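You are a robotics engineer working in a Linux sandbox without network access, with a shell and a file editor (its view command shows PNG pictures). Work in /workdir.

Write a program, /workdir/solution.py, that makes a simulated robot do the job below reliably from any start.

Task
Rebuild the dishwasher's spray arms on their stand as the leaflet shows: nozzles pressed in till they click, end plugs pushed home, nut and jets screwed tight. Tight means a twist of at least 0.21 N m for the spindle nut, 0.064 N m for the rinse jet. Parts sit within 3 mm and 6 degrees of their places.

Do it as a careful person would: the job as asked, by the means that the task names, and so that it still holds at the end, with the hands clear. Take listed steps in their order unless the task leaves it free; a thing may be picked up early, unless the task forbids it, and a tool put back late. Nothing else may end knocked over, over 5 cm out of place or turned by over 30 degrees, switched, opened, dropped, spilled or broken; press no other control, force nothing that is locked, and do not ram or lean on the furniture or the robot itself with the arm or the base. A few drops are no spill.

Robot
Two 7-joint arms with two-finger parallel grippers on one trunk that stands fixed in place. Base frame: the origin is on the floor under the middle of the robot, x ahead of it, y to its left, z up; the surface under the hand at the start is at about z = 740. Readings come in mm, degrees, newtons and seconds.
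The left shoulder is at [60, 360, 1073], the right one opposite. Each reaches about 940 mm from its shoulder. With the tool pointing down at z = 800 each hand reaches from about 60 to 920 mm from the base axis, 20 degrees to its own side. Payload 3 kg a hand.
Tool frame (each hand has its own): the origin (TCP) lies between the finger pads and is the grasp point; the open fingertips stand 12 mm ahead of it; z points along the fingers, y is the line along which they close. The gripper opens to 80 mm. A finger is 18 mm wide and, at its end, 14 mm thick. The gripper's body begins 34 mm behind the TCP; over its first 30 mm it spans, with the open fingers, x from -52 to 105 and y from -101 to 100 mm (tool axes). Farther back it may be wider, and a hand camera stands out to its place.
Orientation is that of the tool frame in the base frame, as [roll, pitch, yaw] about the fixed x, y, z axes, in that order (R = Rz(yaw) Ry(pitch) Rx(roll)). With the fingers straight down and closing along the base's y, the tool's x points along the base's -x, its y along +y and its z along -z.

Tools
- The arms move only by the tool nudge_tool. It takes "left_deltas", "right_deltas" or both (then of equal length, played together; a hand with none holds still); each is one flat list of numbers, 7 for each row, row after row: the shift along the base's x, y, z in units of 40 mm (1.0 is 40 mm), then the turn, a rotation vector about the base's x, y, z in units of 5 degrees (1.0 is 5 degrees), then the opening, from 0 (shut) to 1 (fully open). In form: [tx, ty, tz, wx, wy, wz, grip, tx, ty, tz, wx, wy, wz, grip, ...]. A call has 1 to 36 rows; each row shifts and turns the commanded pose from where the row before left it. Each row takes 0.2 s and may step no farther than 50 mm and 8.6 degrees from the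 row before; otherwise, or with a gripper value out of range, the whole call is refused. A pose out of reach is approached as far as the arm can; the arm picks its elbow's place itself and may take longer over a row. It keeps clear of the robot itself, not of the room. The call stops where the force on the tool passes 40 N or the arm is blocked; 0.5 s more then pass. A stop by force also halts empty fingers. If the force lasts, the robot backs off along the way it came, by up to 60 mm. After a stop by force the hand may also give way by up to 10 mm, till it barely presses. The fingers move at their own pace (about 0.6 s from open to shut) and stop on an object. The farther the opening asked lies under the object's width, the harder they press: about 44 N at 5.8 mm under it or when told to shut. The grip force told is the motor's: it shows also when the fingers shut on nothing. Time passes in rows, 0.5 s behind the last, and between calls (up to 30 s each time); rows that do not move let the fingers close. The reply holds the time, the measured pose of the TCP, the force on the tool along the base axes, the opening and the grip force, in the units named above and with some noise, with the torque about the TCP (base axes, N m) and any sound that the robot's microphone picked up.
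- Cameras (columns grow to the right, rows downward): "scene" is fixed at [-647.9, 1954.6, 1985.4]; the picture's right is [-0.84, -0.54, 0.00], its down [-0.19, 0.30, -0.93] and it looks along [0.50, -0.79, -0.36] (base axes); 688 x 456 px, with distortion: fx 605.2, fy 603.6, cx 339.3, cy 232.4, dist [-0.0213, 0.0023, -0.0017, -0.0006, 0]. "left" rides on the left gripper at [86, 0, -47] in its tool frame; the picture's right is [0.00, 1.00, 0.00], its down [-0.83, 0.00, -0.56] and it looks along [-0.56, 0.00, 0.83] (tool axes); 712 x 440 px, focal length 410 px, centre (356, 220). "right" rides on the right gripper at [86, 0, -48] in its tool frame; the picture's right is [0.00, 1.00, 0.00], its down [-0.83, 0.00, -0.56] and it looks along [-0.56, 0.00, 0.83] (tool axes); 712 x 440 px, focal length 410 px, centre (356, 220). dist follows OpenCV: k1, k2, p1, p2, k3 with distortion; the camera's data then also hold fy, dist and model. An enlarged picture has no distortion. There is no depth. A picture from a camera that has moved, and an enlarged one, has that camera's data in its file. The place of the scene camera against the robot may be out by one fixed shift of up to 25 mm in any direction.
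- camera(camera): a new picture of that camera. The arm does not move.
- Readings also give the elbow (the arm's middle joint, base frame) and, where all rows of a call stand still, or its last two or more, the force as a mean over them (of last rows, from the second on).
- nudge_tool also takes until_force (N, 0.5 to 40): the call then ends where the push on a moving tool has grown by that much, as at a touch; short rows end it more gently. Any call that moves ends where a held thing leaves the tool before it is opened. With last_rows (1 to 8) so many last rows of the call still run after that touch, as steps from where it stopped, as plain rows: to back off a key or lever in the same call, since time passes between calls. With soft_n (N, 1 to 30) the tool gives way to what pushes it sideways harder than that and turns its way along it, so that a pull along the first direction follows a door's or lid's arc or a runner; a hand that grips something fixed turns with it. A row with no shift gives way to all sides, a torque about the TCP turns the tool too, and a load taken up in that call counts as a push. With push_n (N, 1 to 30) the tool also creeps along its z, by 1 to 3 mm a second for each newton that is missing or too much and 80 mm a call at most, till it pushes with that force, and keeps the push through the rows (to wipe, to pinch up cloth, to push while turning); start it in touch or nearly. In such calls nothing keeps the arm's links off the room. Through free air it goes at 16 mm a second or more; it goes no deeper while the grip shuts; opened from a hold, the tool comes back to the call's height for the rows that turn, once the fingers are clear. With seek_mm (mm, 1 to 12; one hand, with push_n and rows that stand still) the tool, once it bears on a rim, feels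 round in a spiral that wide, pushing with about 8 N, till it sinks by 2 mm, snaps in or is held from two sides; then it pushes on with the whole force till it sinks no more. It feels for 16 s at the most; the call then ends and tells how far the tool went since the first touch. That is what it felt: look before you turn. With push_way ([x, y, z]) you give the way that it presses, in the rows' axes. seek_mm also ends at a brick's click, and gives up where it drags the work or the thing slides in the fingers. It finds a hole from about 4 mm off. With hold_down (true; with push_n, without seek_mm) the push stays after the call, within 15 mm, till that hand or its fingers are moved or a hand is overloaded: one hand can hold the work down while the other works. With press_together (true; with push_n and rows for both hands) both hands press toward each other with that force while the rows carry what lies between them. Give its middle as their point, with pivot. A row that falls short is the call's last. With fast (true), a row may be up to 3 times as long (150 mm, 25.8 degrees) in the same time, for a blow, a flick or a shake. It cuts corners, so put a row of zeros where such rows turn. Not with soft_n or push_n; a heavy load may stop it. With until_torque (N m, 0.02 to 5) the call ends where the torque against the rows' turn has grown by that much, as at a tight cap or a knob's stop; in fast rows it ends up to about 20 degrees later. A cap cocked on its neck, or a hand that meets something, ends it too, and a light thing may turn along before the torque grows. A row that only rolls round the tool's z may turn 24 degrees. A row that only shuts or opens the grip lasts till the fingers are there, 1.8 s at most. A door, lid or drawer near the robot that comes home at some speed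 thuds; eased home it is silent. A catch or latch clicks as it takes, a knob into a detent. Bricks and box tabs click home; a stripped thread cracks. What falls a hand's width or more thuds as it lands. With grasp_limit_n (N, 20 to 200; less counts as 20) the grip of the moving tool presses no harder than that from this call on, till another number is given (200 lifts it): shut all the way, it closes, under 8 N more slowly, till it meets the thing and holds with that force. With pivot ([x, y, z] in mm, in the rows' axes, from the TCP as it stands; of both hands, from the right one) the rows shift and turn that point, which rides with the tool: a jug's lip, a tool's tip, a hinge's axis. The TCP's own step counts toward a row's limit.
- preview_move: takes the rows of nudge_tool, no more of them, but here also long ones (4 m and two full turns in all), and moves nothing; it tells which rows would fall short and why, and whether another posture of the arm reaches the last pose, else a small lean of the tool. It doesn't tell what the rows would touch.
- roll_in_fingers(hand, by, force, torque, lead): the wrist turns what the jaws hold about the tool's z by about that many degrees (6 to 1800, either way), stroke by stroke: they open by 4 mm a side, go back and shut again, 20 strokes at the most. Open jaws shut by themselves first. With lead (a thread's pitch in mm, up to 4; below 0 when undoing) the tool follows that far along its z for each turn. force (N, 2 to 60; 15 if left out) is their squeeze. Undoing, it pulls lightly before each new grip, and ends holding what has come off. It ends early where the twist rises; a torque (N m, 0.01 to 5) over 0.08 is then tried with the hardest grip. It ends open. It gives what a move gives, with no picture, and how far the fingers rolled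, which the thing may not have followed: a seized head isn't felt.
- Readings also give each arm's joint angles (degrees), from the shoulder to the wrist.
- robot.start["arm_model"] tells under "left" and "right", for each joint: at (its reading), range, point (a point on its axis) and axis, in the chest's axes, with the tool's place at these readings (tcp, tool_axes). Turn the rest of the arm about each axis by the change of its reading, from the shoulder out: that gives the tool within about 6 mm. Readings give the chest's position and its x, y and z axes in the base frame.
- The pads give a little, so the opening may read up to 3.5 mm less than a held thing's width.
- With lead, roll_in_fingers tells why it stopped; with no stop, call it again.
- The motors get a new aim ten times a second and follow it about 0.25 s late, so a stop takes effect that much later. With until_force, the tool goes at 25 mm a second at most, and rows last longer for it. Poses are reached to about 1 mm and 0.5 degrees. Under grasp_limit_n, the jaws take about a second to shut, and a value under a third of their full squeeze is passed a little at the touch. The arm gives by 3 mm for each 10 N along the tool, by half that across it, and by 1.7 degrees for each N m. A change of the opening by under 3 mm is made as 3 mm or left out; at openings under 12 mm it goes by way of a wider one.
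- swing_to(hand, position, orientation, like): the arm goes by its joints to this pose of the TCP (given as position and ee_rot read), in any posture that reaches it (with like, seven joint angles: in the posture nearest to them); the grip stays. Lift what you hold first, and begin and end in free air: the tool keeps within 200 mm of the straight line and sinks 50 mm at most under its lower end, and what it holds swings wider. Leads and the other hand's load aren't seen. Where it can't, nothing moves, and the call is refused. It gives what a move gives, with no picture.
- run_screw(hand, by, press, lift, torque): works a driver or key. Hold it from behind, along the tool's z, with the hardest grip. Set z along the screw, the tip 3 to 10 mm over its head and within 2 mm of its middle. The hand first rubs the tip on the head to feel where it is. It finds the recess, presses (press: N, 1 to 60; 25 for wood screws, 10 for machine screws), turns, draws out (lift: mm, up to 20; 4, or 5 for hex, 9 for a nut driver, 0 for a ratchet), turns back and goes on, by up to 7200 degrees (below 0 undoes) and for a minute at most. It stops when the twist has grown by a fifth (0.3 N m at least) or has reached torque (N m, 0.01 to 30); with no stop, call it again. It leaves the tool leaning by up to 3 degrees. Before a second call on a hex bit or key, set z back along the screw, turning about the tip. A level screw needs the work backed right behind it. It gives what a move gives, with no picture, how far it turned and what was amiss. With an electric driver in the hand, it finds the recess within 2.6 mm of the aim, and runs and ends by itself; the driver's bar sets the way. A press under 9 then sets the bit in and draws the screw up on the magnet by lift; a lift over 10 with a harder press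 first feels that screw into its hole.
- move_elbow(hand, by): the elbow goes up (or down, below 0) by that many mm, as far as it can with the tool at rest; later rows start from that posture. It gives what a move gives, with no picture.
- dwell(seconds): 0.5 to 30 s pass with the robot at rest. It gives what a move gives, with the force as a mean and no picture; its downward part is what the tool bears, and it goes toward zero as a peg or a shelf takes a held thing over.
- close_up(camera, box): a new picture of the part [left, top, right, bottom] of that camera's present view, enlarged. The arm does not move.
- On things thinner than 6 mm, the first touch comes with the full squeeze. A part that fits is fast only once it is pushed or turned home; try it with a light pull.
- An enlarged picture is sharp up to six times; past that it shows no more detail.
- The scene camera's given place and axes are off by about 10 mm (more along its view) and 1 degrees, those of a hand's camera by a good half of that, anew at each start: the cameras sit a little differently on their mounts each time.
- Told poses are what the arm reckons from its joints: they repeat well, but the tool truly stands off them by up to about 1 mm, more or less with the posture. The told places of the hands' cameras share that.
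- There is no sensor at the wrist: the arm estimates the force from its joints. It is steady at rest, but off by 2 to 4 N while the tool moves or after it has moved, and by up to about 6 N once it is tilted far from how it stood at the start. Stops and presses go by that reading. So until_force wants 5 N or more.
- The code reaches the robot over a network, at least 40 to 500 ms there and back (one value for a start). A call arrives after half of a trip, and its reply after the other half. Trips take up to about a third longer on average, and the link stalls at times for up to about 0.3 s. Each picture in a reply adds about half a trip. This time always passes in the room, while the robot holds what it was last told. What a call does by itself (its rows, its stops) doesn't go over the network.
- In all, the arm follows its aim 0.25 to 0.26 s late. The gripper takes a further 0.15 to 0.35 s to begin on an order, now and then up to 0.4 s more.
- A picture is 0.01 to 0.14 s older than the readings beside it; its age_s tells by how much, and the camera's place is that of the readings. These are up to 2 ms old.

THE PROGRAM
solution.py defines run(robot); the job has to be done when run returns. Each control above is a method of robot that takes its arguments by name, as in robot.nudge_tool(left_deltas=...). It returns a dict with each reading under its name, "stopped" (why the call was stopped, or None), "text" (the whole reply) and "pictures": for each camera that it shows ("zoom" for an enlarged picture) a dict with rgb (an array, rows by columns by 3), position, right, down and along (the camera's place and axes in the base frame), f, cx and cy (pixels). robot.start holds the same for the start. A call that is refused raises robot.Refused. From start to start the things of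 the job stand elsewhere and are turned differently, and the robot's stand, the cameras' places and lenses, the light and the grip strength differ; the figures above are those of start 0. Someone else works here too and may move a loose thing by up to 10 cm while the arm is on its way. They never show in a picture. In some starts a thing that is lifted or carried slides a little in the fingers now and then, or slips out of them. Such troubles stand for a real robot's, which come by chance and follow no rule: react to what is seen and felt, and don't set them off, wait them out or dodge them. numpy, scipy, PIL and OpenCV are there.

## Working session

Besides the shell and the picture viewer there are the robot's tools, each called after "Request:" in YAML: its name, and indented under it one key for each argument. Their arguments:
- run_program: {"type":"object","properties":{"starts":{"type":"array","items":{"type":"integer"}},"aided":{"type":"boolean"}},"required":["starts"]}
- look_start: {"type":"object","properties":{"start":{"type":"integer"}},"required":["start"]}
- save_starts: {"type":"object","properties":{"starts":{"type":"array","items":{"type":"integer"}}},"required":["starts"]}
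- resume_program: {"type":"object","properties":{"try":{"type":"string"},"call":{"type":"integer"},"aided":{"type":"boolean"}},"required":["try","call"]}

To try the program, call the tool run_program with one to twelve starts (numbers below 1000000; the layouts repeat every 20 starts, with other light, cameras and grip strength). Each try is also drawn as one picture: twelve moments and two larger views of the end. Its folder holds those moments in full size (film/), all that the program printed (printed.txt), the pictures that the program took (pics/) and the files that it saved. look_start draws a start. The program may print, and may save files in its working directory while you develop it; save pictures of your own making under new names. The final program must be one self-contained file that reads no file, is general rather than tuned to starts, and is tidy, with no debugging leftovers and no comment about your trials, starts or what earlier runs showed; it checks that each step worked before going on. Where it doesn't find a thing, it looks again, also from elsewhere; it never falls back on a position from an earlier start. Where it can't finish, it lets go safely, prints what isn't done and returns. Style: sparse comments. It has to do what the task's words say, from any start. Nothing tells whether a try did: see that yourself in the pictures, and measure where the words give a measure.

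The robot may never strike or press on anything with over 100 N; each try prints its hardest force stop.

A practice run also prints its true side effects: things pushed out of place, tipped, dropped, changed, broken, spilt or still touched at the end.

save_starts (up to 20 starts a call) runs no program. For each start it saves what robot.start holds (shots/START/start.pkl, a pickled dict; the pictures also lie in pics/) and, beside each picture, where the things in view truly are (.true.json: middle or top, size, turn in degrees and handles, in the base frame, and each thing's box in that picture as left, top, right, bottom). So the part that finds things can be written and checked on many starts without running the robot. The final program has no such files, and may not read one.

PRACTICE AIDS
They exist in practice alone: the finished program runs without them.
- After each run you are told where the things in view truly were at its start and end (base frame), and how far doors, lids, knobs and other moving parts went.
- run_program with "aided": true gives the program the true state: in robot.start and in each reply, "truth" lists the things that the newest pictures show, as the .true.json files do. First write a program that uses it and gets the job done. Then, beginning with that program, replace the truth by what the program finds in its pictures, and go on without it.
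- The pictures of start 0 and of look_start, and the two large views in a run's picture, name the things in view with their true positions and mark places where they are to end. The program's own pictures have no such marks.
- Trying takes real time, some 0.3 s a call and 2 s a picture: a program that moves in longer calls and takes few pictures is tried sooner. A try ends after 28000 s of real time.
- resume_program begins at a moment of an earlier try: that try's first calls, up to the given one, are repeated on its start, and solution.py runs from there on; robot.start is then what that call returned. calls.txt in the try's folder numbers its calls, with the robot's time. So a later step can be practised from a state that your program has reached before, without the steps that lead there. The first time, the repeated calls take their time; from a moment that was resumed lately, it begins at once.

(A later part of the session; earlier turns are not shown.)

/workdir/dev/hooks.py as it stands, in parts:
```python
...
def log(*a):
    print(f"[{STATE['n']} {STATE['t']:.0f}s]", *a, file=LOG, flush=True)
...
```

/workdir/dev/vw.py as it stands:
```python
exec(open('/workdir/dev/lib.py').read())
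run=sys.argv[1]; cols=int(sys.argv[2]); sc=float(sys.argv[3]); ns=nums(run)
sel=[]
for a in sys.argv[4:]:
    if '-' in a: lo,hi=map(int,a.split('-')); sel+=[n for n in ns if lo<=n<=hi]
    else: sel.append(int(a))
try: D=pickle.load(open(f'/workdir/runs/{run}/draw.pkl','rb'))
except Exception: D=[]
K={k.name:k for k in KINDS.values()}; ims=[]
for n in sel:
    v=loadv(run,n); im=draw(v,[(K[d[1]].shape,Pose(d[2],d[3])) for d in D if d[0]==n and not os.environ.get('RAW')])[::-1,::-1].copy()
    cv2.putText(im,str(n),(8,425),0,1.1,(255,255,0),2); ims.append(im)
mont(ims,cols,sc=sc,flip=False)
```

View /workdir/runs/025_start0/film.png

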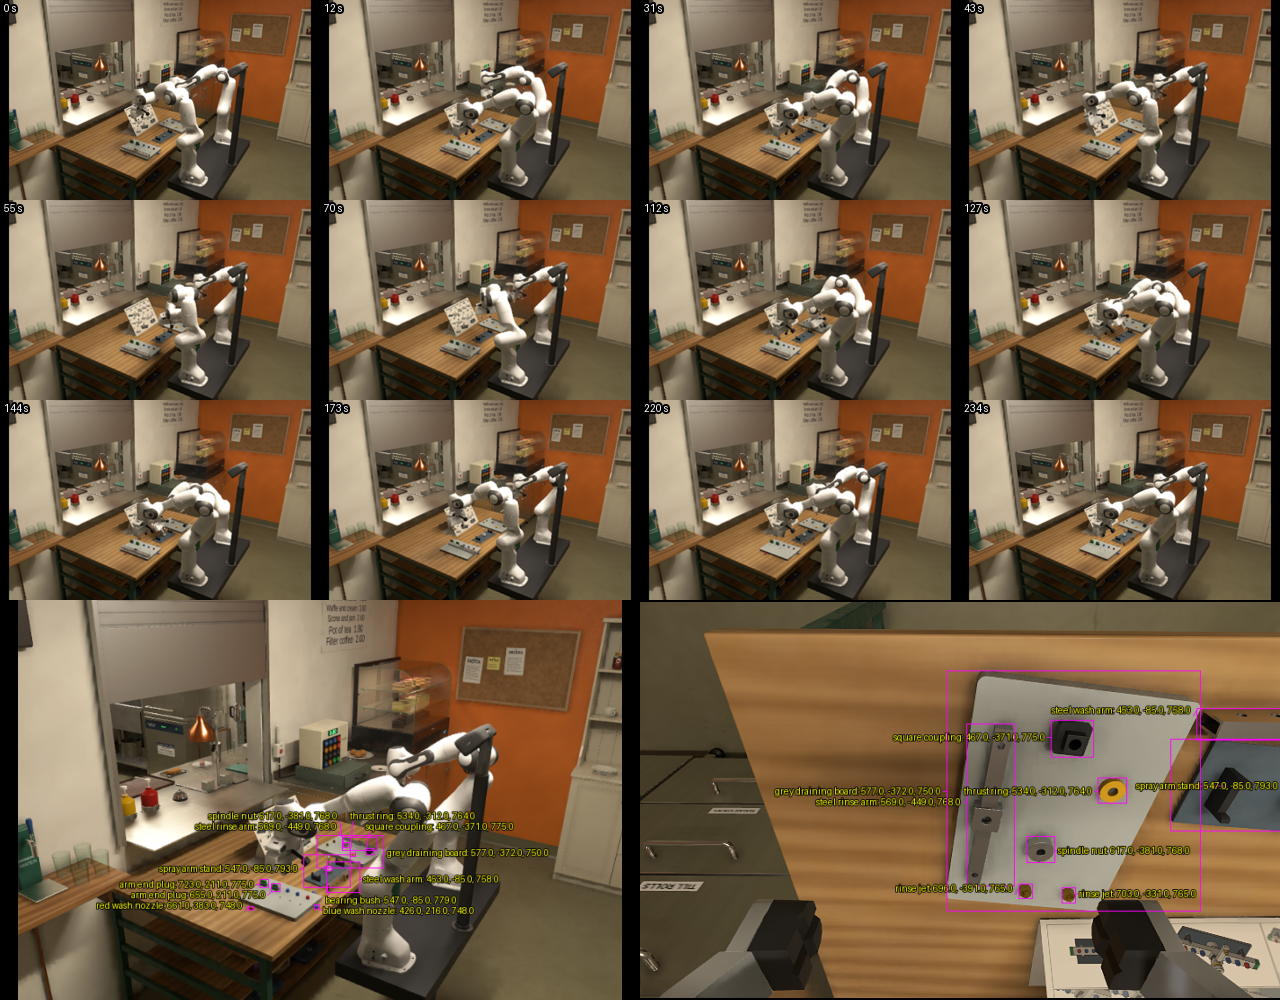

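```bash
cd /workdir; cat > dev/ev <<'E'
#!/usr/bin/env python3
# ev run : jumps of things in the truth, slips, troubles
import sys,glob,pickle,re,numpy as np
for run in sys.argv[1:]:
    print('==',run)
    for l in open(f'/workdir/runs/{run}/log.txt',errors='ignore'):
        m=re.match(r'\[(\d+) (\d+)s\]',l)
        if not m: continue
        if 'left the tool' in l and 'TROUBLE' not in l or 'thud' in l or 'passed its limit' in l and 'TROUBLE' not in l:
            print(' ',m[0],re.sub(r' F\[.*?\] T\[.*?\]','',l[len(m[0]):].strip())[:230])
        elif 'found ' in l and 'TROUBLE' not in l and int(m[1])>60: print(' ',l.strip()[:120])
E
chmod +x dev/ev; dev/ev 025_start{1,2,3,4,5,6,7,8,10}
```

```text
== 025_start1
  [133 256s] . nudge_tool {'right_deltas': 2} [382.4, 19.4, 754.5] [179.9, 7.7, 52.8] w25.2 g0.1 q[-13, 58, 59, 124, -68, 54, -140] head pan, tilt: [0.2, 47.9] heard: thud
  [134 258s] . nudge_tool {'right_deltas': 4} [381.9, 19.0, 779.8] [179.9, 7.6, 52.8] w25.2 g0.2 q[-15, 55, 62, 126, -66, 56, -141] head pan, tilt: [0.2, 47.9] heard: thud
  [142 286s] found rinse arm [381.3 -16.7 755.9] z[-1.   -0.01  0.  ] yaw -89.7 0.51
  [186 421s] found rinse arm [ 565.2 -395.8  760. ] z[0. 0. 1.] yaw 170.9 0.68
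  [200 489s] found blue nozzle [455.3 147.4 748.5] z[ 0.16 -0.99  0.  ] yaw -81.0 0.78
  [206 509s] found blue nozzle [454.3 147.8 748.5] z[ 0.17 -0.98  0.  ] yaw -80.0 0.81
  [212 531s] found blue nozzle [454.3 147.8 748.5] z[ 0.16 -0.99  0.  ] yaw -80.9 0.8
  [218 553s] found blue nozzle [454.3 147.5 748.5] z[ 0.16 -0.99  0.  ] yaw -81.0 0.82
  [224 574s] found blue nozzle [454.  147.8 748.5] z[ 0.17 -0.98  0.  ] yaw -80.1 0.8
  [234 603s] found blue nozzle [454.4 147.7 748.5] z[ 0.15 -0.99  0.  ] yaw -81.2 0.81
  [240 625s] found blue nozzle [454.4 147.9 748.5] z[ 0.16 -0.99  0.  ] yaw -80.9 0.81
== 025_start2
== 025_start3
  [104 201s] found blue nozzle [513.9 478.2 748.5] z[ 0.93 -0.36  0.  ] yaw -21.1 0.77
  [274 454s] found red nozzle [364.1 347.  748.5] z[-0.66 -0.75  0.  ] yaw -131.2 0.75
  [280 464s] found red nozzle [364.2 347.1 748.5] z[-0.66 -0.75  0.  ] yaw -131.1 0.75
  [286 475s] found red nozzle [364.4 346.7 748.5] z[-0.66 -0.75  0.  ] yaw -131.5 0.77
  [292 485s] found red nozzle [364.4 347.1 748.5] z[-0.67 -0.74  0.  ] yaw -132.0 0.76
  [302 501s] found red nozzle [364.2 346.7 748.5] z[-0.67 -0.74  0.  ] yaw -132.3 0.76
  [308 512s] found red nozzle [364.4 347.  748.5] z[-0.67 -0.74  0.  ] yaw -131.9 0.75
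  [314 523s] found red nozzle [364.1 346.8 748.5] z[-0.66 -0.75  0.  ] yaw -131.2 0.77
  [320 534s] found red nozzle [364.3 347.1 748.5] z[-0.67 -0.75  0.  ] yaw -131.8 0.75
  [326 545s] found red nozzle [364.2 346.8 748.5] z[-0.67 -0.74  0.  ] yaw -131.9 0.77
  [337 567s] found red nozzle [364.3 347.  748.5] z[-0.65 -0.76  0.  ] yaw -130.9 0.76
  [352 595s] found red nozzle [364.3 347.1 748.5] z[-0.66 -0.75  0.  ] yaw -131.1 0.75
  [358 605s] found red nozzle [363.9 347.  748.5] z[-0.66 -0.75  0.  ] yaw -131.4 0.75
  [364 616s] found red nozzle [364.1 347.1 748.5] z[-0.66 -0.75  0.  ] yaw -131.4 0.75
  [374 632s] found red nozzle [364.1 346.8 748.5] z[-0.67 -0.74  0.  ] yaw -132.0 0.76
  [405 686s] found red nozzle [661.5 117.3 748.5] z[-0.54  0.84  0.  ] yaw 122.8 0.78
  [411 705s] found red nozzle [661.2 117.7 748.5] z[-0.54  0.84  0.  ] yaw 122.8 0.77
  [463 783s] . nudge_tool {'right_deltas': 29} [421.3, 281.1, 998.7] [179.9, -0.7, 179.6] w47.0 g0.0 q[42, 42, 27, 72, -18, 70, 69] stops so far: 1, the hardest at 40 N stopped in row 22 (right hand): the force on the tool passed its limit at 
== 025_start4
  [109 209s] found blue nozzle [545.3 422.  748.5] z[-0.85  0.52  0.  ] yaw 148.6 0.78
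  [115 223s] found blue nozzle [545.3 422.3 748.5] z[-0.86  0.51  0.  ] yaw 149.1 0.79
  [121 238s] found blue nozzle [545.5 422.2 748.5] z[-0.86  0.52  0.  ] yaw 149.0 0.79
  [127 252s] found blue nozzle [545.3 422.  748.5] z[-0.86  0.51  0.  ] yaw 149.5 0.79
  [133 267s] found blue nozzle [545.2 422.1 748.5] z[-0.86  0.5   0.  ] yaw 149.9 0.78
  [248 444s] found stand [634.4  44.7 739.9] z[0. 0. 1.] yaw 10.5 0.78
  [248 444s] found blue nozzle [724.4  34.4 758.5] z[-0.64 -0.77  0.  ] yaw -129.4 0.53
  [248 444s] found square coupling [881.5 113.5 740. ] z[0. 0. 1.] yaw 57.5 0.47
  [252 466s] found stand [634.6  44.9 739.9] z[0. 0. 1.] yaw 10.5 0.77
  [256 479s] found stand [634.7  44.7 739.9] z[0. 0. 1.] yaw 10.5 0.78
  [256 479s] found blue nozzle [723.3  35.8 758.5] z[-0.51 -0.86  0.  ] yaw -120.5 0.61
== 025_start5
  [113 237s] found blue nozzle [507.9 107.8 748.5] z[-0.82  0.57  0.  ] yaw 145.5 0.8
== 025_start6
  [297 567s] . nudge_tool {'right_deltas': 31} [460.6, 297.2, 997.9] [179.8, 6.6, -166.2] w47.3 g0.1 q[46, 45, 21, 66, -21, 68, 55] head pan, tilt: [5.6, 48.3] stops so far: 1, the hardest at 40 N stopped in row 23 (right hand): the force on t
== 025_start7
  [119 229s] found blue nozzle [423.3 314.6 748.5] z[ 0.5  -0.86  0.  ] yaw -59.9 0.8
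  [119 229s] found rinse arm [438.8 308.7 775.9] z[1. 0. 0.] yaw 90.1 0.46
  [129 268s] found blue nozzle [419.1 257.8 748.5] z[-0.86 -0.51  0.  ] yaw -149.2 0.75
  [167 362s] found blue nozzle [597.6 168.8 748.5] z[0.63 0.78 0.  ] yaw 51.0 0.76
  [173 384s] found blue nozzle [597.4 169.1 748.5] z[0.64 0.77 0.  ] yaw 50.0 0.77
  [179 407s] found blue nozzle [597.6 168.9 748.5] z[0.63 0.78 0.  ] yaw 50.8 0.77
  [304 612s] found blue nozzle [416.3 261.2 748.5] z[-0.87 -0.5   0.  ] yaw -150.3 0.64
  [360 714s] found red nozzle [499.2 179.4 748.5] z[ 0.34 -0.94  0.  ] yaw -69.9 0.76
  [360 714s] found rinse arm [381.7 132.  755.9] z[-1.  0.  0.] yaw -90.2 0.42
== 025_start8
  [114 272s] found blue nozzle [463.9 365.2 748.5] z[0.52 0.86 0.  ] yaw 58.9 0.76
  [125 302s] found blue nozzle [465.2 364.1 748.5] z[0.46 0.89 0.  ] yaw 63.0 0.69
  [131 320s] found blue nozzle [465.  364.1 748.5] z[0.48 0.88 0.  ] yaw 61.3 0.67
  [137 339s] found blue nozzle [465.6 364.1 748.5] z[0.46 0.89 0.  ] yaw 62.4 0.71
  [148 373s] found blue nozzle [463.6 365.6 748.5] z[0.47 0.88 0.  ] yaw 61.7 0.73
  [154 391s] found blue nozzle [464.5 365.4 748.5] z[0.46 0.89 0.  ] yaw 62.9 0.75
  [160 410s] found blue nozzle [464.2 365.5 748.5] z[0.49 0.87 0.  ] yaw 60.7 0.76
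  [166 427s] found blue nozzle [464.6 365.7 748.5] z[0.45 0.89 0.  ] yaw 63.1 0.75
  [172 445s] found blue nozzle [464.2 365.9 748.5] z[0.47 0.88 0.  ] yaw 62.0 0.75
  [182 472s] found blue nozzle [464.3 365.9 748.5] z[0.47 0.88 0.  ] yaw 61.9 0.76
  [193 500s] found blue nozzle [464.4 365.  748.5] z[0.45 0.89 0.  ] yaw 63.1 0.76
  [199 517s] found blue nozzle [464.2 365.1 748.5] z[0.49 0.87 0.  ] yaw 60.6 0.77
  [287 700s] . nudge_tool {'right_deltas': 36} [438.9, 288.8, 1021.6] [-171.2, -38.3, -4.4] w47.0 g0.1 q[57, 30, 10, 91, -53, 47, -81] head pan, tilt: [1.7, 47.1] stops so far: 1, the hardest at 40 N stopped in row 34 (right hand): the force o
  [292 706s] . nudge_tool {'right_deltas': 12} [441.8, 296.8, 1010.8] [-170.2, -39.4, -3.4] w47.0 g0.0 q[57, 32, 9, 90, -55, 45, -80] head pan, tilt: [1.7, 47.1] stops so far: 2, the hardest at 40 N stopped in row 3 (right hand): the force on 
  [297 712s] . nudge_tool {'right_deltas': 12} [442.2, 304.1, 995.8] [-171.8, -40.6, -1.3] w47.0 g0.0 q[58, 34, 8, 89, -57, 45, -80] head pan, tilt: [1.7, 47.1] stops so far: 3, the hardest at 40 N stopped in row 3 (right hand): the force on t
  [310 738s] found blue nozzle [476.1 346.3 748.5] z[-0.98 -0.18  0.  ] yaw -169.8 0.75
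  [315 753s] . nudge_tool {'right_deltas': 36} [450.6, 299.0, 1020.0] [-171.0, -40.8, -1.4] w47.0 g0.1 q[56, 32, 10, 89, -56, 45, -82] head pan, tilt: [1.7, 47.1] stops so far: 4, the hardest at 43 N stopped in row 34 (left hand): the force on
== 025_start10
  [112 244s] found blue nozzle [445.4 274.3 748.5] z[-0.97 -0.24  0.  ] yaw -166.2 0.77
  [124 278s] found blue nozzle [445.1 274.6 748.5] z[-0.97 -0.23  0.  ] yaw -166.6 0.74
  [124 278s] found blue nozzle [515.1 288.  748.5] z[-0.97 -0.23  0.  ] yaw -166.9 0.72
  [136 313s] found blue nozzle [445.6 274.4 748.5] z[-0.97 -0.23  0.  ] yaw -166.5 0.77
  [148 347s] found blue nozzle [445.3 274.5 748.5] z[-0.97 -0.23  0.  ] yaw -166.5 0.76
  [160 380s] found blue nozzle [445.2 274.5 748.5] z[-0.97 -0.23  0.  ] yaw -166.8 0.76
  [176 419s] found blue nozzle [445.4 274.4 748.5] z[-0.97 -0.23  0.  ] yaw -166.4 0.77
  [188 452s] found blue nozzle [445.4 274.5 748.5] z[-0.97 -0.23  0.  ] yaw -166.4 0.76
  [200 487s] found blue nozzle [445.5 274.7 748.5] z[-0.97 -0.23  0.  ] yaw -166.4 0.76
```

```bash
cd /workdir; W=200 dev/lg 025_start3 266 | grep -v "preview\|hyp" | head -14; W=200 dev/lg 025_start4 100 | grep -v "preview\|hyp" | head -10;  W=200 dev/lg 025_start10 105 | grep -v "preview\|hyp" | grep "plan\|nozzle" | head -12
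```

```text
[267 446s] sight 267 board [-0.66  1.18  0.01  0.    0.    0.37] 0.75
[267 446s] sight 267 red nozzle [   6.61    5.25   -0.01    0.      0.   -140.17] 0.65
[268 446s] sight 268 red nozzle [-0.23 -0.01  0.1  -0.   -0.    0.25] 0.72
[268 446s] plan red nozzle left 12.5 RELAY [364.38 346.87 748.59] [ 4. 15.] [660.  110.  748.5] [15. 15.] [-7.55  0.4   4.7 ] 21.0 7.0
[272 451s] sight 272 board [-0.4  -0.55 -0.01  0.    0.   -0.05] 0.8
[272 451s] sight 272 red nozzle [  0.05  -8.1   -0.     0.    -0.   -90.29] 0.36
[274 454s] sight 274 board [-0.23 -0.33  0.03  0.    0.   -0.04] 0.85
[274 454s] sight 274 red nozzle [-0.51 -0.41 -0.    0.    0.    0.  ] 0.65
[274 454s] found red nozzle [364.1 347.  748.5] z[-0.66 -0.75  0.  ] yaw -131.2 0.75
[274 454s] plan red nozzle left 12.5 RELAY [364.07 346.98 748.49] [ 4. 15.] [660.  110.  748.5] [15. 15.] [-7.55  0.4   4.7 ] 21.0 7.0
[278 462s] sight 278 board [0.36 0.58 0.   0.   0.   0.02] 0.82
[278 462s] sight 278 red nozzle [  0.79  -8.2   -0.01   0.     0.   -89.8 ] 0.36
[280 464s] sight 280 board [-0.23 -0.59  0.04  0.    0.   -0.03] 0.84
[280 464s] sight 280 red nozzle [ 0.19  0.08 -0.    0.    0.    0.  ] 0.65
[103 191s] sight 103 stand [ 0.22 -0.14 -0.05 -0.   -0.    0.03] 0.76
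[103 191s] inspect 103 wash arm [-0.13 -0.11 -0.11  0.39 -0.36 -0.09] -0.1 0.71 0.92
[103 191s] TRUTH [('spray arm stand', [635.0, 44.0, 793.0], 10.0, 0), ('steel wash arm', [634.0, 44.0, 788.0], 11.0, 0), ('steel rinse arm', [581.0, -363.0, 768.0], -99.0, 0), ('arm end plug', [643.0,
[103 191s] plan blue nozzle left 12.0 RELAY [545.84 422.56 748.49] [82. 15.] [675.   370.   768.69] [-8. 15.] [-7.52 -4.02  5.83] 23.0 7.0
[107 205s] sight 107 board [ 0.67 -0.49  0.    0.    0.    0.07] 0.94
[107 205s] sight 107 blue nozzle [ -6.75   4.75  -0.    -0.     0.   125.3 ] 0.36
[109 209s] sight 109 board [0.29 0.35 0.01 0.   0.   0.03] 0.88
[109 209s] sight 109 blue nozzle [-0.4  -0.01 -0.    0.    0.    0.  ] 0.64
[109 209s] sight 109 blue nozzle [-0.49  0.13 -0.    0.    0.    0.  ] 0.68
[109 209s] sight 109 blue nozzle [-0.34  0.15 -0.    0.    0.   -3.27] 0.66
[107 230s] sight 107 blue nozzle [-0.33  0.29 -0.01 -0.    0.   -5.89] 0.64
[107 230s] sight 107 blue nozzle [ -2.51  -6.18  -0.     0.     0.   -90.79] 0.35
[112 244s] sight 112 blue nozzle [-0.76  0.07 -0.    0.    0.    0.  ] 0.68
[112 244s] sight 107 blue nozzle [ 0.02 -0.04 -0.01  0.    0.    0.03] 0.8
[112 244s] sight 112 blue nozzle [-3.15  1.15  0.   -0.    0.   25.84] 0.59
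[112 244s] sight 112 red nozzle [-1.36 -0.17 -0.    0.    0.    0.  ] 0.57
[112 244s] found blue nozzle [445.4 274.3 748.5] z[-0.97 -0.24  0.  ] yaw -166.2 0.77
[112 244s] plan blue nozzle right 6.7 final [445.43 274.31 748.49] [-166.   45.] [500.1   32.57 791.96] [142. -45.] [-6.89  0.   12.39] 17.0 7.0
[119 264s] sight 119 blue nozzle [  3.     1.95  -0.     0.     0.   -25.54] 0.0
[119 264s] sight 119 blue nozzle [ -4.96  -6.8    0.     0.     0.   -95.69] 0.37
[124 278s] sight 124 blue nozzle [ 0.77 -0.14 -0.    0.    0.    0.  ] 0.66
[124 278s] sight 119 blue nozzle [  1.7    0.     0.    -0.    -0.   -15.86] 0.0
```

```bash
cd /workdir; W=210 dev/lg 025_start5 140 | grep -v "preview\|hyp\|TRUTH\|until_force" | head -44
```

```text
[140 305s] sight 140 blue nozzle [ 0.61  0.59 -0.01  0.    0.   -0.52] 0.66
[141 305s] sight 141 blue nozzle [ 0.04 -0.05 -0.01  0.    0.    0.07] 0.73
[148 317s] grip blue nozzle 15.4 17.0 [-0.34  0.47 -0.28  0.01  0.41 -0.01]
[149 317s] load 149 blue nozzle [ 0.06  0.04 -0.04 -0.   -0.    0.  ] 0.75 15.4
[152 326s] sight 152 stand [ 0.28 -0.41  0.04 -0.    0.   -0.01] 0.8
[154 329s] load 154 blue nozzle [ 0.08  0.04 -0.04 -0.   -0.    0.  ] 0.79 15.4
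[155 329s] sight 155 stand [ 0.03  0.27  0.   -0.   -0.    0.02] 0.8
[155 329s] sight 155 wash arm [-0.13  0.44 -0.02  0.    0.    0.1 ] 0.77
[156 329s] mouth 156 wash arm [-0.    0.01  0.04  0.    0.    0.  ] 0.79
[159 336s] over [ 0.04 -0.03  0.22 -0.22 -0.02 -0.24] [-0.2  1.1 -0.9]
[160 338s] advance 1 8 True 6.0 [-0.7 -0.3  1.2] False
[161 341s] advance -2 13 False 3.2 [-3.6  0.6 12.4] False
[165 345s] sight 165 wash arm [ 0.14  0.44  0.11 -0.   -0.   -0.4 ] 0.67
[166 345s] inspect 166 blue nozzle [-0.61 -0.    4.93  0.02 -0.07  0.  ] 4.9 0.31 0.64
[168 351s] sight 168 stand [-0.14  0.21  0.02  0.   -0.    0.03] 0.71
[169 351s] sight 169 wash arm [ 0.26 -0.31 -0.03 -0.    0.   -0.  ] 0.75
[170 351s] inspect 170 blue nozzle [ 0.34  0.66 -1.52 -0.24  0.1  -0.  ] -1.5 0.26 0.86
[172 357s] sight 172 stand [-0.04 -0.06  0.02 -0.    0.   -0.04] 0.78
[173 357s] sight 173 wash arm [-0.07 -0.13  0.01  0.    0.    0.03] 0.77
[174 357s] inspect 174 blue nozzle [-0.34  0.33  2.99 -0.05 -0.07 -0.  ] 3.0 0.16 0.93
[176 364s] sight 176 stand [-0.36 -0.68  0.03  0.    0.    0.04] 0.81
[177 364s] sight 177 wash arm [ 0.23  0.39 -0.03 -0.   -0.   -0.05] 0.85
[178 364s] inspect 178 blue nozzle [-0.35  0.27 -1.58 -0.15 -0.26 -0.  ] -1.6 0.29 0.72
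[178 364s] TROUBLE the blue nozzle is not in its place
[181 370s] plan blue nozzle right 1.9 final [543.22 237.25 760.  ] [-0. -0.] [715.82 -16.09 792.25] [ 8. -0.] [-0.    0.   15.25] 17.0 7.0
[187 387s] sight 187 board [ 0.22  0.19 -0.1   0.    0.    0.01] 0.81
[187 387s] sight 187 blue nozzle [-0.2   0.46 -0.01  0.    0.    0.  ] 0.6
[187 387s] sight 187 red nozzle [ 0.26 -0.12 -0.    0.    0.    0.5 ] 0.65
[187 387s] sight 187 blue nozzle [-0.03  0.17 -0.02  0.    0.    0.  ] 0.62
[188 387s] sight 188 blue nozzle [ 0.01 -0.01 -0.13  0.    0.    0.  ] 0.7
[196 400s] grip blue nozzle 15.7 17.0 [-0.19  0.9   0.5  -0.1   0.2   0.4 ]
[197 400s] load 197 blue nozzle [-0.1   0.2  -0.62  0.   -0.   -0.  ] 0.59 15.7
[200 406s] sight 200 stand [ 0.69  0.59 -0.04 -0.    0.    0.27] 0.74
[202 409s] load 202 blue nozzle [-0.03 -0.09 -0.16  0.   -0.   -0.  ] 0.66 15.7
[203 409s] sight 203 stand [-0.1   0.27 -0.05  0.    0.   -0.07] 0.68
[203 409s] sight 203 wash arm [-0.09 -0.39 -0.06 -0.   -0.   -0.05] 0.74
[204 409s] mouth 204 wash arm [-0.09 -0.21  0.02  0.    0.    0.  ] 0.74
[206 414s] TROUBLE the right arm did not get through (out of reach)
[208 420s] Traceback (most recent call last):
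  File "solution.py", line 1860, in do_step
    self.fit_one([seat for seat in seats if not seat.part])
  File "solution.py", line 1846, in fit_one
    self.insert(thing, plan)
  File "solution.py", line 1694, in insert
```

```bash
cd /workdir; RAW=1 python3 dev/vw.py 025_start5 3 0.66 156 166 170 174 178 204; grep -a "^\[20[4-9]" runs/025_start5/log.txt | grep nudge | cut -c1-330; grep -a "^\[16[0-4]" runs/025_start5/log.txt | grep nudge | cut -c1-200
```

```text
[205 412s]   . nudge_tool {'right_deltas': 4} [716.2, -15.2, 832.8] [179.9, 0.5, -171.7] F[-2.6, 0.3, 5.2] T[-0.14, -0.12, 0.2] w15.7 g31.1 q[21, 51, 10, 77, -9, 52, 24] head pan, tilt: [-1.4, 46.2]
[206 414s]   . nudge_tool {'right_deltas': 5} [720.2, -14.9, 830.1] [179.7, 0.6, -171.8] F[0.8, -0.4, 23.9] T[-0.15, -0.14, 0.12] w15.7 g30.7 q[21, 52, 10, 75, -9, 52, 24] head pan, tilt: [-1.4, 46.2]
[207 415s]   . nudge_tool {'right_deltas': 2} [720.3, -14.7, 830.0] [179.7, 0.6, -171.8] F[1.2, 0.1, 23.6] T[-0.14, -0.15, 0.13] w15.7 g30.8 q[21, 52, 10, 75, -9, 52, 24] head pan, tilt: [-1.4, 46.2]
[208 420s]   . nudge_tool {'right_deltas': 17} [538.4, 235.3, 788.9] [180.0, -0.9, -179.7] F[0.4, 0.4, -0.1] T[-0.09, 0.06, 0.17] w15.7 g30.7 q[45, 62, 10, 64, -9, 56, 55] head pan, tilt: [-1.4, 46.2]
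[209 421s]   . nudge_tool {'right_deltas': 2} [538.4, 235.3, 788.9] [-179.9, -0.9, -179.7] F[0.3, 0.5, 0.0] T[-0.1, 0.06, 0.17] w15.7 g31.2 q[45, 62, 10, 64, -9, 56, 55] head pan, tilt: [-1.4, 46.2]
[160 338s]   . nudge_tool {'left_deltas': 8, 'until_force': 8} [716.2, -9.5, 810.8] [179.9, 45.2, 83.2] F[-0.7, -0.3, 1.2] T[-0.25, -0.03, 0.12] w15.4 g30.8 q[-18, 75, 56, 83, -14, 36, -81] head pan, 
[161 341s]   . nudge_tool {'left_deltas': 7, 'until_force': 13} [716.2, -9.1, 807.9] [179.7, 45.4, 83.0] F[-3.6, 0.6, 12.4] T[-0.27, 0.04, 0.05] w15.4 g31.2 q[-18, 75, 56, 83, -14, 36, -81] head pan, 
[162 342s]   . nudge_tool {'left_deltas': 2} [716.2, -9.1, 807.9] [179.7, 45.5, 83.0] F[-0.9, -0.6, 3.0] T[-0.21, -0.01, 0.08] w15.4 g31.3 q[-18, 75, 56, 83, -14, 36, -81] head pan, tilt: [-1.4, 46.2]
[163 343s]   . nudge_tool {'left_deltas': 2} [716.2, -8.9, 807.5] [179.7, 45.5, 83.0] F[-0.3, -0.2, 0.2] T[-0.14, -0.04, 0.08] w22.4 g0.0 q[-18, 75, 56, 83, -14, 36, -81] head pan, tilt: [-1.4, 46.2]
[164 345s]   . nudge_tool {'left_deltas': 4} [715.5, -8.7, 832.0] [179.7, 45.5, 83.0] F[0.7, 0.9, 0.3] T[-0.19, 0.03, -0.06] w22.4 g0.0 q[-19, 73, 57, 85, -13, 37, -80] head pan, tilt: [-1.4, 46.2]
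```

View /tmp/m.png

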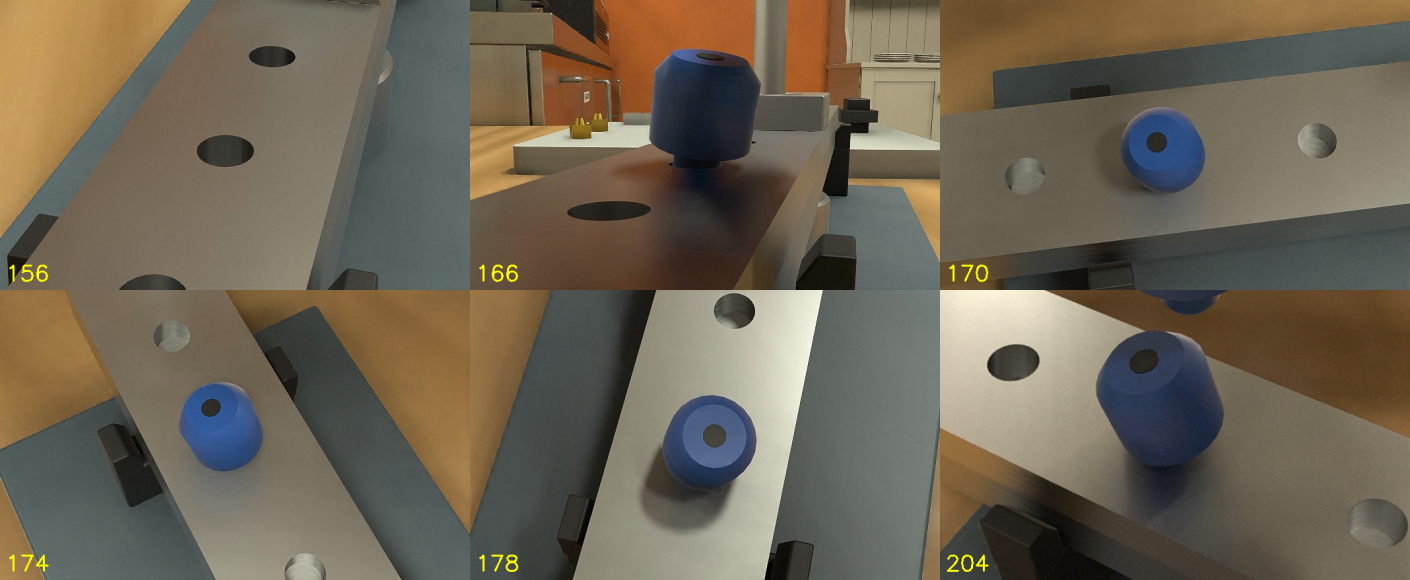

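```bash
cd /workdir; for s in 3 4 6 7 8 10; do echo == $s; dev/lg 025_start$s | grep -a "plan .*nozzle.*final\|advance\|poke\|inspect.*nozzle\|TROUBLE.*nozzle" | awk '/plan/{p=$0; next} {if(p){print substr(p,1,170); p=""}; print "     " substr($0,1,110)}' | sed 's/\[\([0-9]*\) [0-9]*s\]/\1/' | awk '/plan/{keep=($0 !~ /\[ *-?[0-9.]+ +-?0\.\] \[[^]]*\] \[ *-?[0-9.]+ +-?0\.\]/)} keep'; done | head -120
```

```text
== 3
121 plan blue nozzle left 5.3 final [660.  110.  748.5] [-90.  45.] [491.23 125.28 791.67] [-54. -45.] [-6.89  0.   12.39] 17.0 7.0
     146 advance 1 8 True 5.8 [ 0.4 -0.5  1.4] False
     147 advance -2 13 True 2.1 [-0.5 -0.2 -0.9] False
     152 inspect 152 blue nozzle [ 0.24 -0.15  2.01 -0.15  0.07 -0.  ] 2.0 0.73 0.53
     157 inspect 157 blue nozzle [ 0.08 -0.14  1.83 -0.    0.04  0.  ] 1.8 0.68 0.75
     160 poke [ 0.36 -0.35 25.86] [-1.2  0.5  1.2] True
     164 inspect 164 blue nozzle [ 0.02 -0.04 -0.26  0.11  0.08 -0.  ] -0.3 0.69 0.59
164 plan blue nozzle left 2.0 final [421.3  346.41 760.  ] [-45.  15.] [476.99  28.75 792.07] [-53.  15.] [-2.64  0.   14.96] 17.0 7.0
     190 advance 1 8 True 5.7 [0.9 0.2 1.4] False
     191 advance -9 24 True -0.7 [1.3 2.  1.8] True
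     196 inspect 196 blue nozzle [ 0.1  -0.08 -0.23  0.38  0.02  0.  ] -0.2 0.69 0.78
227 plan blue nozzle left 1.7 final [531.35 288.32 759.98] [-0.  7.] [497.03 158.62 791.82] [-39.   7.] [-3.85  0.   14.53] 17.0 7.0
     252 advance 1 8 True 4.7 [-0.1  1.5  0.9] False
     253 advance -9 24 False -1.1 [-2.6  5.  21.1] True
     258 inspect 258 blue nozzle [ 0.03 -0.2  -0.2   0.22  0.08 -0.  ] -0.2 0.73 0.59
     294 TROUBLE found no free grasp on the red nozzle
     328 TROUBLE found no free grasp on the red nozzle
     366 TROUBLE found no free grasp on the red nozzle
411 plan red nozzle left 8.2 final [661.19 117.74 748.49] [123.  52.] [501.   192.51 791.84] [-68. -38.] [-8.71  0.   12.74] 17.0 7.0
     437 advance 1 8 True 5.7 [ 0.1 -0.9  1.9] False
     438 advance -2 13 True 3.5 [0.6 0.  1.8] False
     443 inspect 443 red nozzle [-0.25 -0.09  4.39 -0.01  0.4   0.  ] 4.4 0.32 0.71
     447 inspect 447 red nozzle [-0.41  0.26 -1.63 -0.12 -0.2   0.  ] -1.6 0.37 0.96
     451 inspect 451 red nozzle [-0.45  0.3   1.   -0.1  -0.16  0.  ] 1.0 0.23 0.86
     455 inspect 455 red nozzle [-0.49  0.06 -0.04  0.01 -0.31  0.  ] -0.0 0.27 0.65
     455 TROUBLE the red nozzle is not in its place
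== 4
155 plan blue nozzle left 5.2 final [675.   370.   768.82] [60. 45.] [681.62  53.66 791.86] [-109.  -45.] [-6.89  0.   12.39] 17.0 7.0
     176 advance 1 8 True 5.9 [0.2 0.5 1.9] False
     177 advance -2 13 False 3.4 [-3.4  1.  13. ] False
     182 inspect 182 blue nozzle [ 0.23 -0.04  4.09  0.09 -0.08  0.  ] 4.1 0.46 0.68
     187 inspect 187 blue nozzle [ 0.14 -0.06  1.99  0.19  0.06  0.  ] 2.0 0.3 0.8
     191 inspect 191 blue nozzle [ 0.14 -0.1   8.41  0.23  0.1  -0.  ] 8.4 0.43 0.9
     194 poke [ 1.34 -1.3  31.32] [ 1.3 -1.9  1.6] False
     195 poke [ 4.04 -1.7  31.12] [-0.3 -1.3  5.2] False
     199 inspect 199 blue nozzle [ 0.05 -0.39  7.55  0.23 -0.23  0.  ] 7.5 0.45 0.73
     199 TROUBLE the blue nozzle did not click
     207 inspect 207 blue nozzle [-0.1  -0.21  8.35  0.36 -0.13 -0.  ] 8.4 0.45 0.76
     210 poke [ 3.02 -1.81 32.34] [ 1.1 -1.6  3.1] False
     211 poke [ 7.72 -5.41 31.74] [ 0.5 -1.3  2.7] False
     215 inspect 215 blue nozzle [ 0.05 -0.23  5.1   0.07  0.02  0.  ] 5.1 0.35 0.34
     219 inspect 219 blue nozzle [ 0.28 -0.23  8.64  0.14  0.19 -0.  ] 8.6 0.32 0.34
     223 inspect 223 blue nozzle [ 0.12 -0.05  8.5   0.06 -0.01 -0.  ] 8.5 0.23 0.12
     227 inspect 227 blue nozzle [ 0.07 -0.29  8.62 -0.02  0.17  0.  ] 8.6 0.28 0.21
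     227 TROUBLE the blue nozzle is not in its place
230 plan blue nozzle left 7.0 final [500.99 170.85 748.5 ] [-131.   38.] [682.17  53.55 792.04] [-110.  -53.] [ 6.21 -0.   13.42] 17.0 3.0
     256 TROUBLE the blue nozzle did not go on
     265 TROUBLE found no way to take the blue nozzle
     267 TROUBLE found no way to take the blue nozzle
     269 TROUBLE found no way to take the blue nozzle
     271 TROUBLE found no way to take the blue nozzle
== 6
100 plan blue nozzle left 1.9 final [462.79 384.75 759.99] [-0.  7.] [642.07 -18.62 790.97] [9. 8.] [-3.85  0.   14.53] 17.0 7.0
     127 advance 1 8 True 6.2 [ 1.1 -0.4  2.4] False
     128 advance -9 24 False -0.4 [-3.9  3.3 18.2] True
     133 inspect 133 blue nozzle [ 0.18 -0.01 -0.43  0.02  0.16  0.  ] -0.4 0.75 0.76
133 plan blue nozzle left 1.8 final [516.87 382.14 759.97] [15.  7.] [676.69 -14.12 790.54] [8. 8.] [ 1.27  0.   15.17] 17.0 7.0
     154 advance 1 8 True 6.8 [0.5 0.1 4.3] False
     155 advance -9 24 False 0.1 [-4.1  3.7 19.7] True
     160 inspect 160 blue nozzle [ 0.21 -0.04  0.16  0.11  0.75  0.  ] 0.2 0.72 0.8
160 plan blue nozzle left 1.8 final [514.83 322.35 759.97] [15.  7.] [514.97 -38.6  790.8 ] [9. 8.] [ 1.27  0.   15.17] 17.0 7.0
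     188 advance 1 8 True 6.5 [1.1 1.3 2.9] False
     189 advance -9 24 False -1.4 [-5.   5.5 20.2] True
     194 inspect 194 blue nozzle [ 0.17 -0.02  0.15  0.17  0.61 -0.  ] 0.2 0.71 0.9
194 plan blue nozzle left 2.0 final [568.57 319.03 759.96] [15.  7.] [548.62 -33.46 790.8 ] [-126.    7.] [ 1.27  0.   15.17] 17.0 7.0
     220 advance 1 8 True 7.4 [-1.3  2.   3.4] False
     221 advance -9 24 False -0.7 [-5.6  6.1 21.4] True
     226 inspect 226 blue nozzle [ 0.03 -0.13 -0.29  0.22 -0.12 -0.  ] -0.3 0.76 0.83
245 plan red nozzle left 5.4 final [495.   435.   768.44] [90. 45.] [481.19 -43.52 790.81] [-141.  -45.] [-6.89  0.   12.39] 17.0 7.0
     274 advance 1 8 True 6.3 [-1.6  1.2  2.8] False
     275 advance -2 13 True 2.3 [-0.7  1.7  1.9] False
     280 inspect 280 red nozzle [ 0.27 -0.06  2.6  -0.32  0.69 -0.  ] 2.6 0.79 0.89
     285 inspect 285 red nozzle [-0.2  -0.1   2.07  0.11  0.07 -0.  ] 2.1 0.77 0.86
     288 poke [ 0.26 -0.52 26.17] [-0.1  0.2  3.5] True
     292 inspect 292 red nozzle [-0.09 -0.17 -0.6   0.37 -0.2   0.  ] -0.6 0.76 0.86
299 plan red nozzle left 2.1 final [460.97 326.04 759.86] [-0.  7.] [710.51  -7.14 790.57] [9. 8.] [ 1.27  0.   15.17] 17.0 7.0
     322 advance 1 8 True 6.6 [0.4 1.1 3. ] False
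     323 advance -9 24 False -0.2 [-3.5  3.7 17.3] True
     328 inspect 328 red nozzle [ 0.2   0.07  0.42 -0.3   0.51  0.  ] 0.4 0.7 0.9
== 7
196 plan blue nozzle left 5.5 final [600.   75.  748.5] [60. 45.] [501.79 -76.27 792.18] [-103.  -45.] [-6.89  0.   12.39] 17.0 7.0
     218 advance 1 8 True 4.7 [-0.7  0.3 -0.3] False
     219 advance -2 13 True 3.5 [-0.1  0.6  0.6] False
     224 inspect 224 blue nozzle [ 0.02 -0.29  3.81 -0.05 -0.09  0.  ] 3.8 0.76 0.84
     229 inspect 229 blue nozzle [ 0.09 -0.24  3.35  0.1  -0.04  0.  ] 3.4 0.74 0.89
     232 poke [ 1.04 -0.68 25.79] [-1.9 -1.1  3.2] True
     236 inspect 236 blue nozzle [ 0.04 -0.09 -0.26  0.19 -0.13  0.  ] -0.3 0.68 0.89
304 plan blue nozzle left 10.5 final [416.28 261.16 748.5 ] [-150.   52.] [535.88 -85.03 792.17] [  2. -37.] [-8.71  0.   12.74] 17.0 7.0
     332 advance 1 8 True 5.3 [ 0.3 -0.8  1.2] False
     333 advance -2 13 False 3.0 [-0.6  2.2 10.4] False
     338 inspect 338 blue nozzle [-0.06  0.02  1.96  0.08 -0.1  -0.  ] 2.0 0.45 0.43
     345 inspect 345 blue nozzle [ 0.22 -0.46  1.29  0.45 -0.    0.  ] 1.3 0.45 0.94
     348 poke [ 3.68  0.73 25.64] [-0.5  1.1  4. ] True
     352 inspect 352 blue nozzle [ 0.59 -0.11 -0.19  0.04 -0.16  0.  ] -0.2 0.68 0.92
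360 plan red nozzle left 6.1 final [499.19 179.4  748.5 ] [-70.  45.] [467.7  -70.05 792.15] [-163.  -45.] [-7.81  0.   13.31] 17.0 3.0
     384 advance 1 8 True 5.7 [-3.5 -0.5  2.3] False
     385 advance -2 13 True 2.1 [-3.6 -0.5 -1.1] False
     390 inspect 390 red nozzle [-0.42 -0.15  1.78  0.49 -0.22 -0.  ] 1.8 0.75 0.91
     395 inspect 395 red nozzle [-0.27 -0.1   1.11  0.47 -0.15 -0.  ] 1.1 0.74 0.82
     398 poke [ 0.05 -0.79 25.71] [-2.   0.8  1.3] True
     402 inspect 402 red nozzle [-0.29 -0.04 -0.67  0.12 -0.21  0.  ] -0.7 0.73 0.87
402 plan red nozzle left 2.0 final [594.42 304.52 759.96] [-165.   -7.] [ 695.05 -120.4   792.16] [-58.  -8.] [-1.27  0.   15.17] 17.0 7.0
     431 advance 1 8 False 5.3 [-2.8  1.8  5.4] False
     432 advance -9 24 False -0.8 [-3.8  2.8 18.7] True
     437 inspect 437 red nozzle [ 0.04 -0.26 -0.5   0.05  0.13 -0.  ] -0.5 0.71 0.8
     483 advance 1 6 False 0.5 [-1.7  0.4 -0.4] False
     484 advance -8 11 True -0.6 [-4.   1.3 -0.6] False
== 8
237 plan blue nozzle left 5.2 final [535.   455.   768.26] [60. 45.] [669.92  76.73 790.98] [-106.  -45.] [-6.89  0.   12.39] 17.0 7.0
     260 advance 1 8 True 5.7 [ 0.7 -0.6  0.5] False
     261 advance -2 13 True 3.3 [ 1.  -0.5  0.3] False
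     266 inspect 266 blue nozzle [0.25 0.05 2.94 0.12 0.11 0.  ] 2.9 0.41 0.76
     270 inspect 270 blue nozzle [-0.16 -1.06  8.46  0.15 -0.43 -0.  ] 8.5 0.4 0.88
     274 inspect 274 blue nozzle [ 0.13 -0.38 -1.57  0.22 -0.01  0.  ] -1.6 0.21 0.92
     278 inspect 278 blue nozzle [ 0.07  0.09  5.94 -0.02  0.16 -0.  ] 5.9 0.26 0.91
     278 TROUBLE the blue nozzle is not in its place
== 10
160 plan blue nozzle right 6.7 final [445.24 274.45 748.5 ] [-167.   45.] [500.1   32.57 791.96] [142. -45.] [-6.89  0.   12.39] 17.0 7.0
     164 TROUBLE found no free grasp on the blue nozzle
```

```bash
cd /workdir; dev/lg 025_start2 100 | grep -a "plan\|short" | cut -c1-330 | head -12; echo; dev/lg 025_start6 328 | grep -a "plan\|laid\|grip\|TROUBLE\|Trouble" | cut -c1-200 | head -24
```

```text
[119 251s] plan blue nozzle left 5.4 final [655.   80.  748.5] [60. 45.] [754.19 -96.66 792.09] [-96. -45.] [-6.89  0.   12.39] 17.0 7.0
[121 251s]   . preview_move {'left_deltas': 26} left hand would fall short: row 24, 25, 26 (row 24: the arm is stretched; short by 11.0 mm and 12.0 degrees; no clear posture reaches the last pose from here; it does with the tool turned by [-3.0, -30.0, 0.0] de
[121 251s] plan blue nozzle left 5.4 final [655.   80.  748.5] [60. 45.] [754.19 -96.66 792.09] [-96. -45.] [-6.89  0.   12.39] 17.0 7.0
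[123 251s]   . preview_move {'left_deltas': 26} left hand would fall short: row 24, 25, 26 (row 24: the arm is stretched; short by 11.0 mm and 12.0 degrees; no clear posture reaches the last pose from here; it does with the tool turned by [-3.0, -30.0, 0.0] de
[123 251s] plan blue nozzle left 5.4 final [655.   80.  748.5] [60. 45.] [754.19 -96.66 792.09] [-96. -45.] [-6.89  0.   12.39] 17.0 7.0
[125 251s]   . preview_move {'left_deltas': 26} left hand would fall short: row 24, 25, 26 (row 24: the arm is stretched; short by 11.0 mm and 12.0 degrees; no clear posture reaches the last pose from here; it does with the tool turned by [-3.0, -30.0, 0.0] de
[125 251s] plan blue nozzle left 5.4 final [655.   80.  748.5] [60. 45.] [754.19 -96.66 792.09] [-96. -45.] [-6.89  0.   12.39] 17.0 7.0
[127 251s]   . preview_move {'left_deltas': 26} left hand would fall short: row 24, 25, 26 (row 24: the arm is stretched; short by 11.0 mm and 12.0 degrees; no clear posture reaches the last pose from here; it does with the tool turned by [-3.0, -30.0, 0.0] de
[127 251s] plan blue nozzle left 5.4 final [655.   80.  748.5] [60. 45.] [754.19 -96.66 792.09] [-96. -45.] [-6.89  0.   12.39] 17.0 7.0
[129 251s]   . preview_move {'left_deltas': 26} left hand would fall short: row 24, 25, 26 (row 24: the arm is stretched; short by 11.0 mm and 12.0 degrees; no clear posture reaches the last pose from here; it does with the tool turned by [-3.0, -30.0, 0.0] de
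[129 251s] plan blue nozzle left 5.4 final [655.   80.  748.5] [60. 45.] [754.19 -96.66 792.09] [-96. -45.] [-6.89  0.   12.39] 17.0 7.0
[131 251s]   . preview_move {'left_deltas': 26} left hand would fall short: row 24, 25, 26 (row 24: the arm is stretched; short by 11.0 mm and 12.0 degrees; no clear posture reaches the last pose from here; it does with the tool turned by [-3.0, -30.0, 0.0] de

[328 618s] plan end plug left 32.5 RELAY [697.95 328.84 759.97] [-5.  0.] [715. 145. 740.] [-0.  0.] [-0.   -0.   14.15] 18 7.0
[337 641s] grip end plug 17.3 18 [ 0.16 -0.01  0.26 -0.1  -0.1   0.23]
[342 652s] laid [ 0.15 -0.05 -0.4   0.   -0.    0.  ] [0.5 0.  2.5]
[345 657s] plan end plug left 32.4 RELAY [715. 145. 740.] [-0.  0.] [665. 150. 740.] [-0.  0.] [-0.   -0.   14.15] 18 7.0
[356 676s] grip end plug 17.3 18 [-0.39  0.25  0.04 -0.   -0.   -0.1 ]
[361 685s] laid [-0.03 -0.3  -0.38  0.   -0.    0.  ] [0.4 0.  2.6]
[364 690s] plan end plug left 32.4 RELAY [665. 150. 740.] [-0.  0.] [665. 150. 740.] [-0.  0.] [-0.   -0.   14.15] 18 7.0
[373 702s] grip end plug 17.3 18 [ 0.25 -0.34 -0.08  0.   -0.   -0.04]
[378 712s] laid [ 0.23 -0.29 -0.26  0.   -0.    0.  ] [ 0.2 -0.5  1.4]
[381 716s] plan end plug left 32.4 RELAY [665. 150. 740.] [-0.  0.] [665. 150. 740.] [-0.  0.] [-0.   -0.   14.15] 18 7.0
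[396 738s] grip end plug 17.3 18 [ 0.31 -0.06  0.73  0.   -0.2   0.13]
[401 747s] laid [-0.48 -0.07 -0.35 -0.   -0.1  -0.2 ] [-0.1  0.2  2.1]
[404 752s] plan end plug left 32.4 RELAY [665. 150. 740.] [-0. -0.] [665. 150. 740.] [-0. -0.] [-0.   -0.   14.15] 18 7.0
[416 769s] grip end plug 17.2 18 [ 0.39  0.14 -0.77 -0.   -0.4  -0.15]
[421 778s] laid [ 0.41 -0.22 -0.09 -0.1   0.1   0.1 ] [0.1 0.5 1.9]
[424 782s] plan end plug left 32.4 RELAY [665. 150. 740.] [-0. -0.] [665. 150. 740.] [-0. -0.] [-0.   -0.   14.15] 18 7.0
[433 795s] grip end plug 17.3 18 [-0.13  0.1  -0.27 -0.1   0.   -0.19]
[438 803s] laid [ 0.33 -0.16 -0.18  0.2   0.    0.2 ] [0.2 1.8 0.4]
[441 808s] plan end plug left 32.4 RELAY [665. 150. 740.] [-0. -0.] [665. 150. 740.] [-0. -0.] [-0.   -0.   14.15] 18 7.0
[453 825s] grip end plug 17.3 18 [ 0.24 -0.04  0.62  0.3  -0.    0.02]
[458 834s] laid [ 0.13  0.01  0.04 -0.3   0.    0.  ] [-0.5  0.1  0.7]
[461 839s] plan end plug left 32.4 RELAY [665. 150. 740.] [-0. -0.] [665. 150. 740.] [-0. -0.] [-0.   -0.   14.15] 18 7.0
[472 854s] grip end plug 17.3 18 [-0.27  0.21 -0.27  0.1   0.   -0.01]
[477 863s] laid [ 0.21 -0.18 -0.21  0.1   0.    0.  ] [-0.8  1.1  2. ]
```

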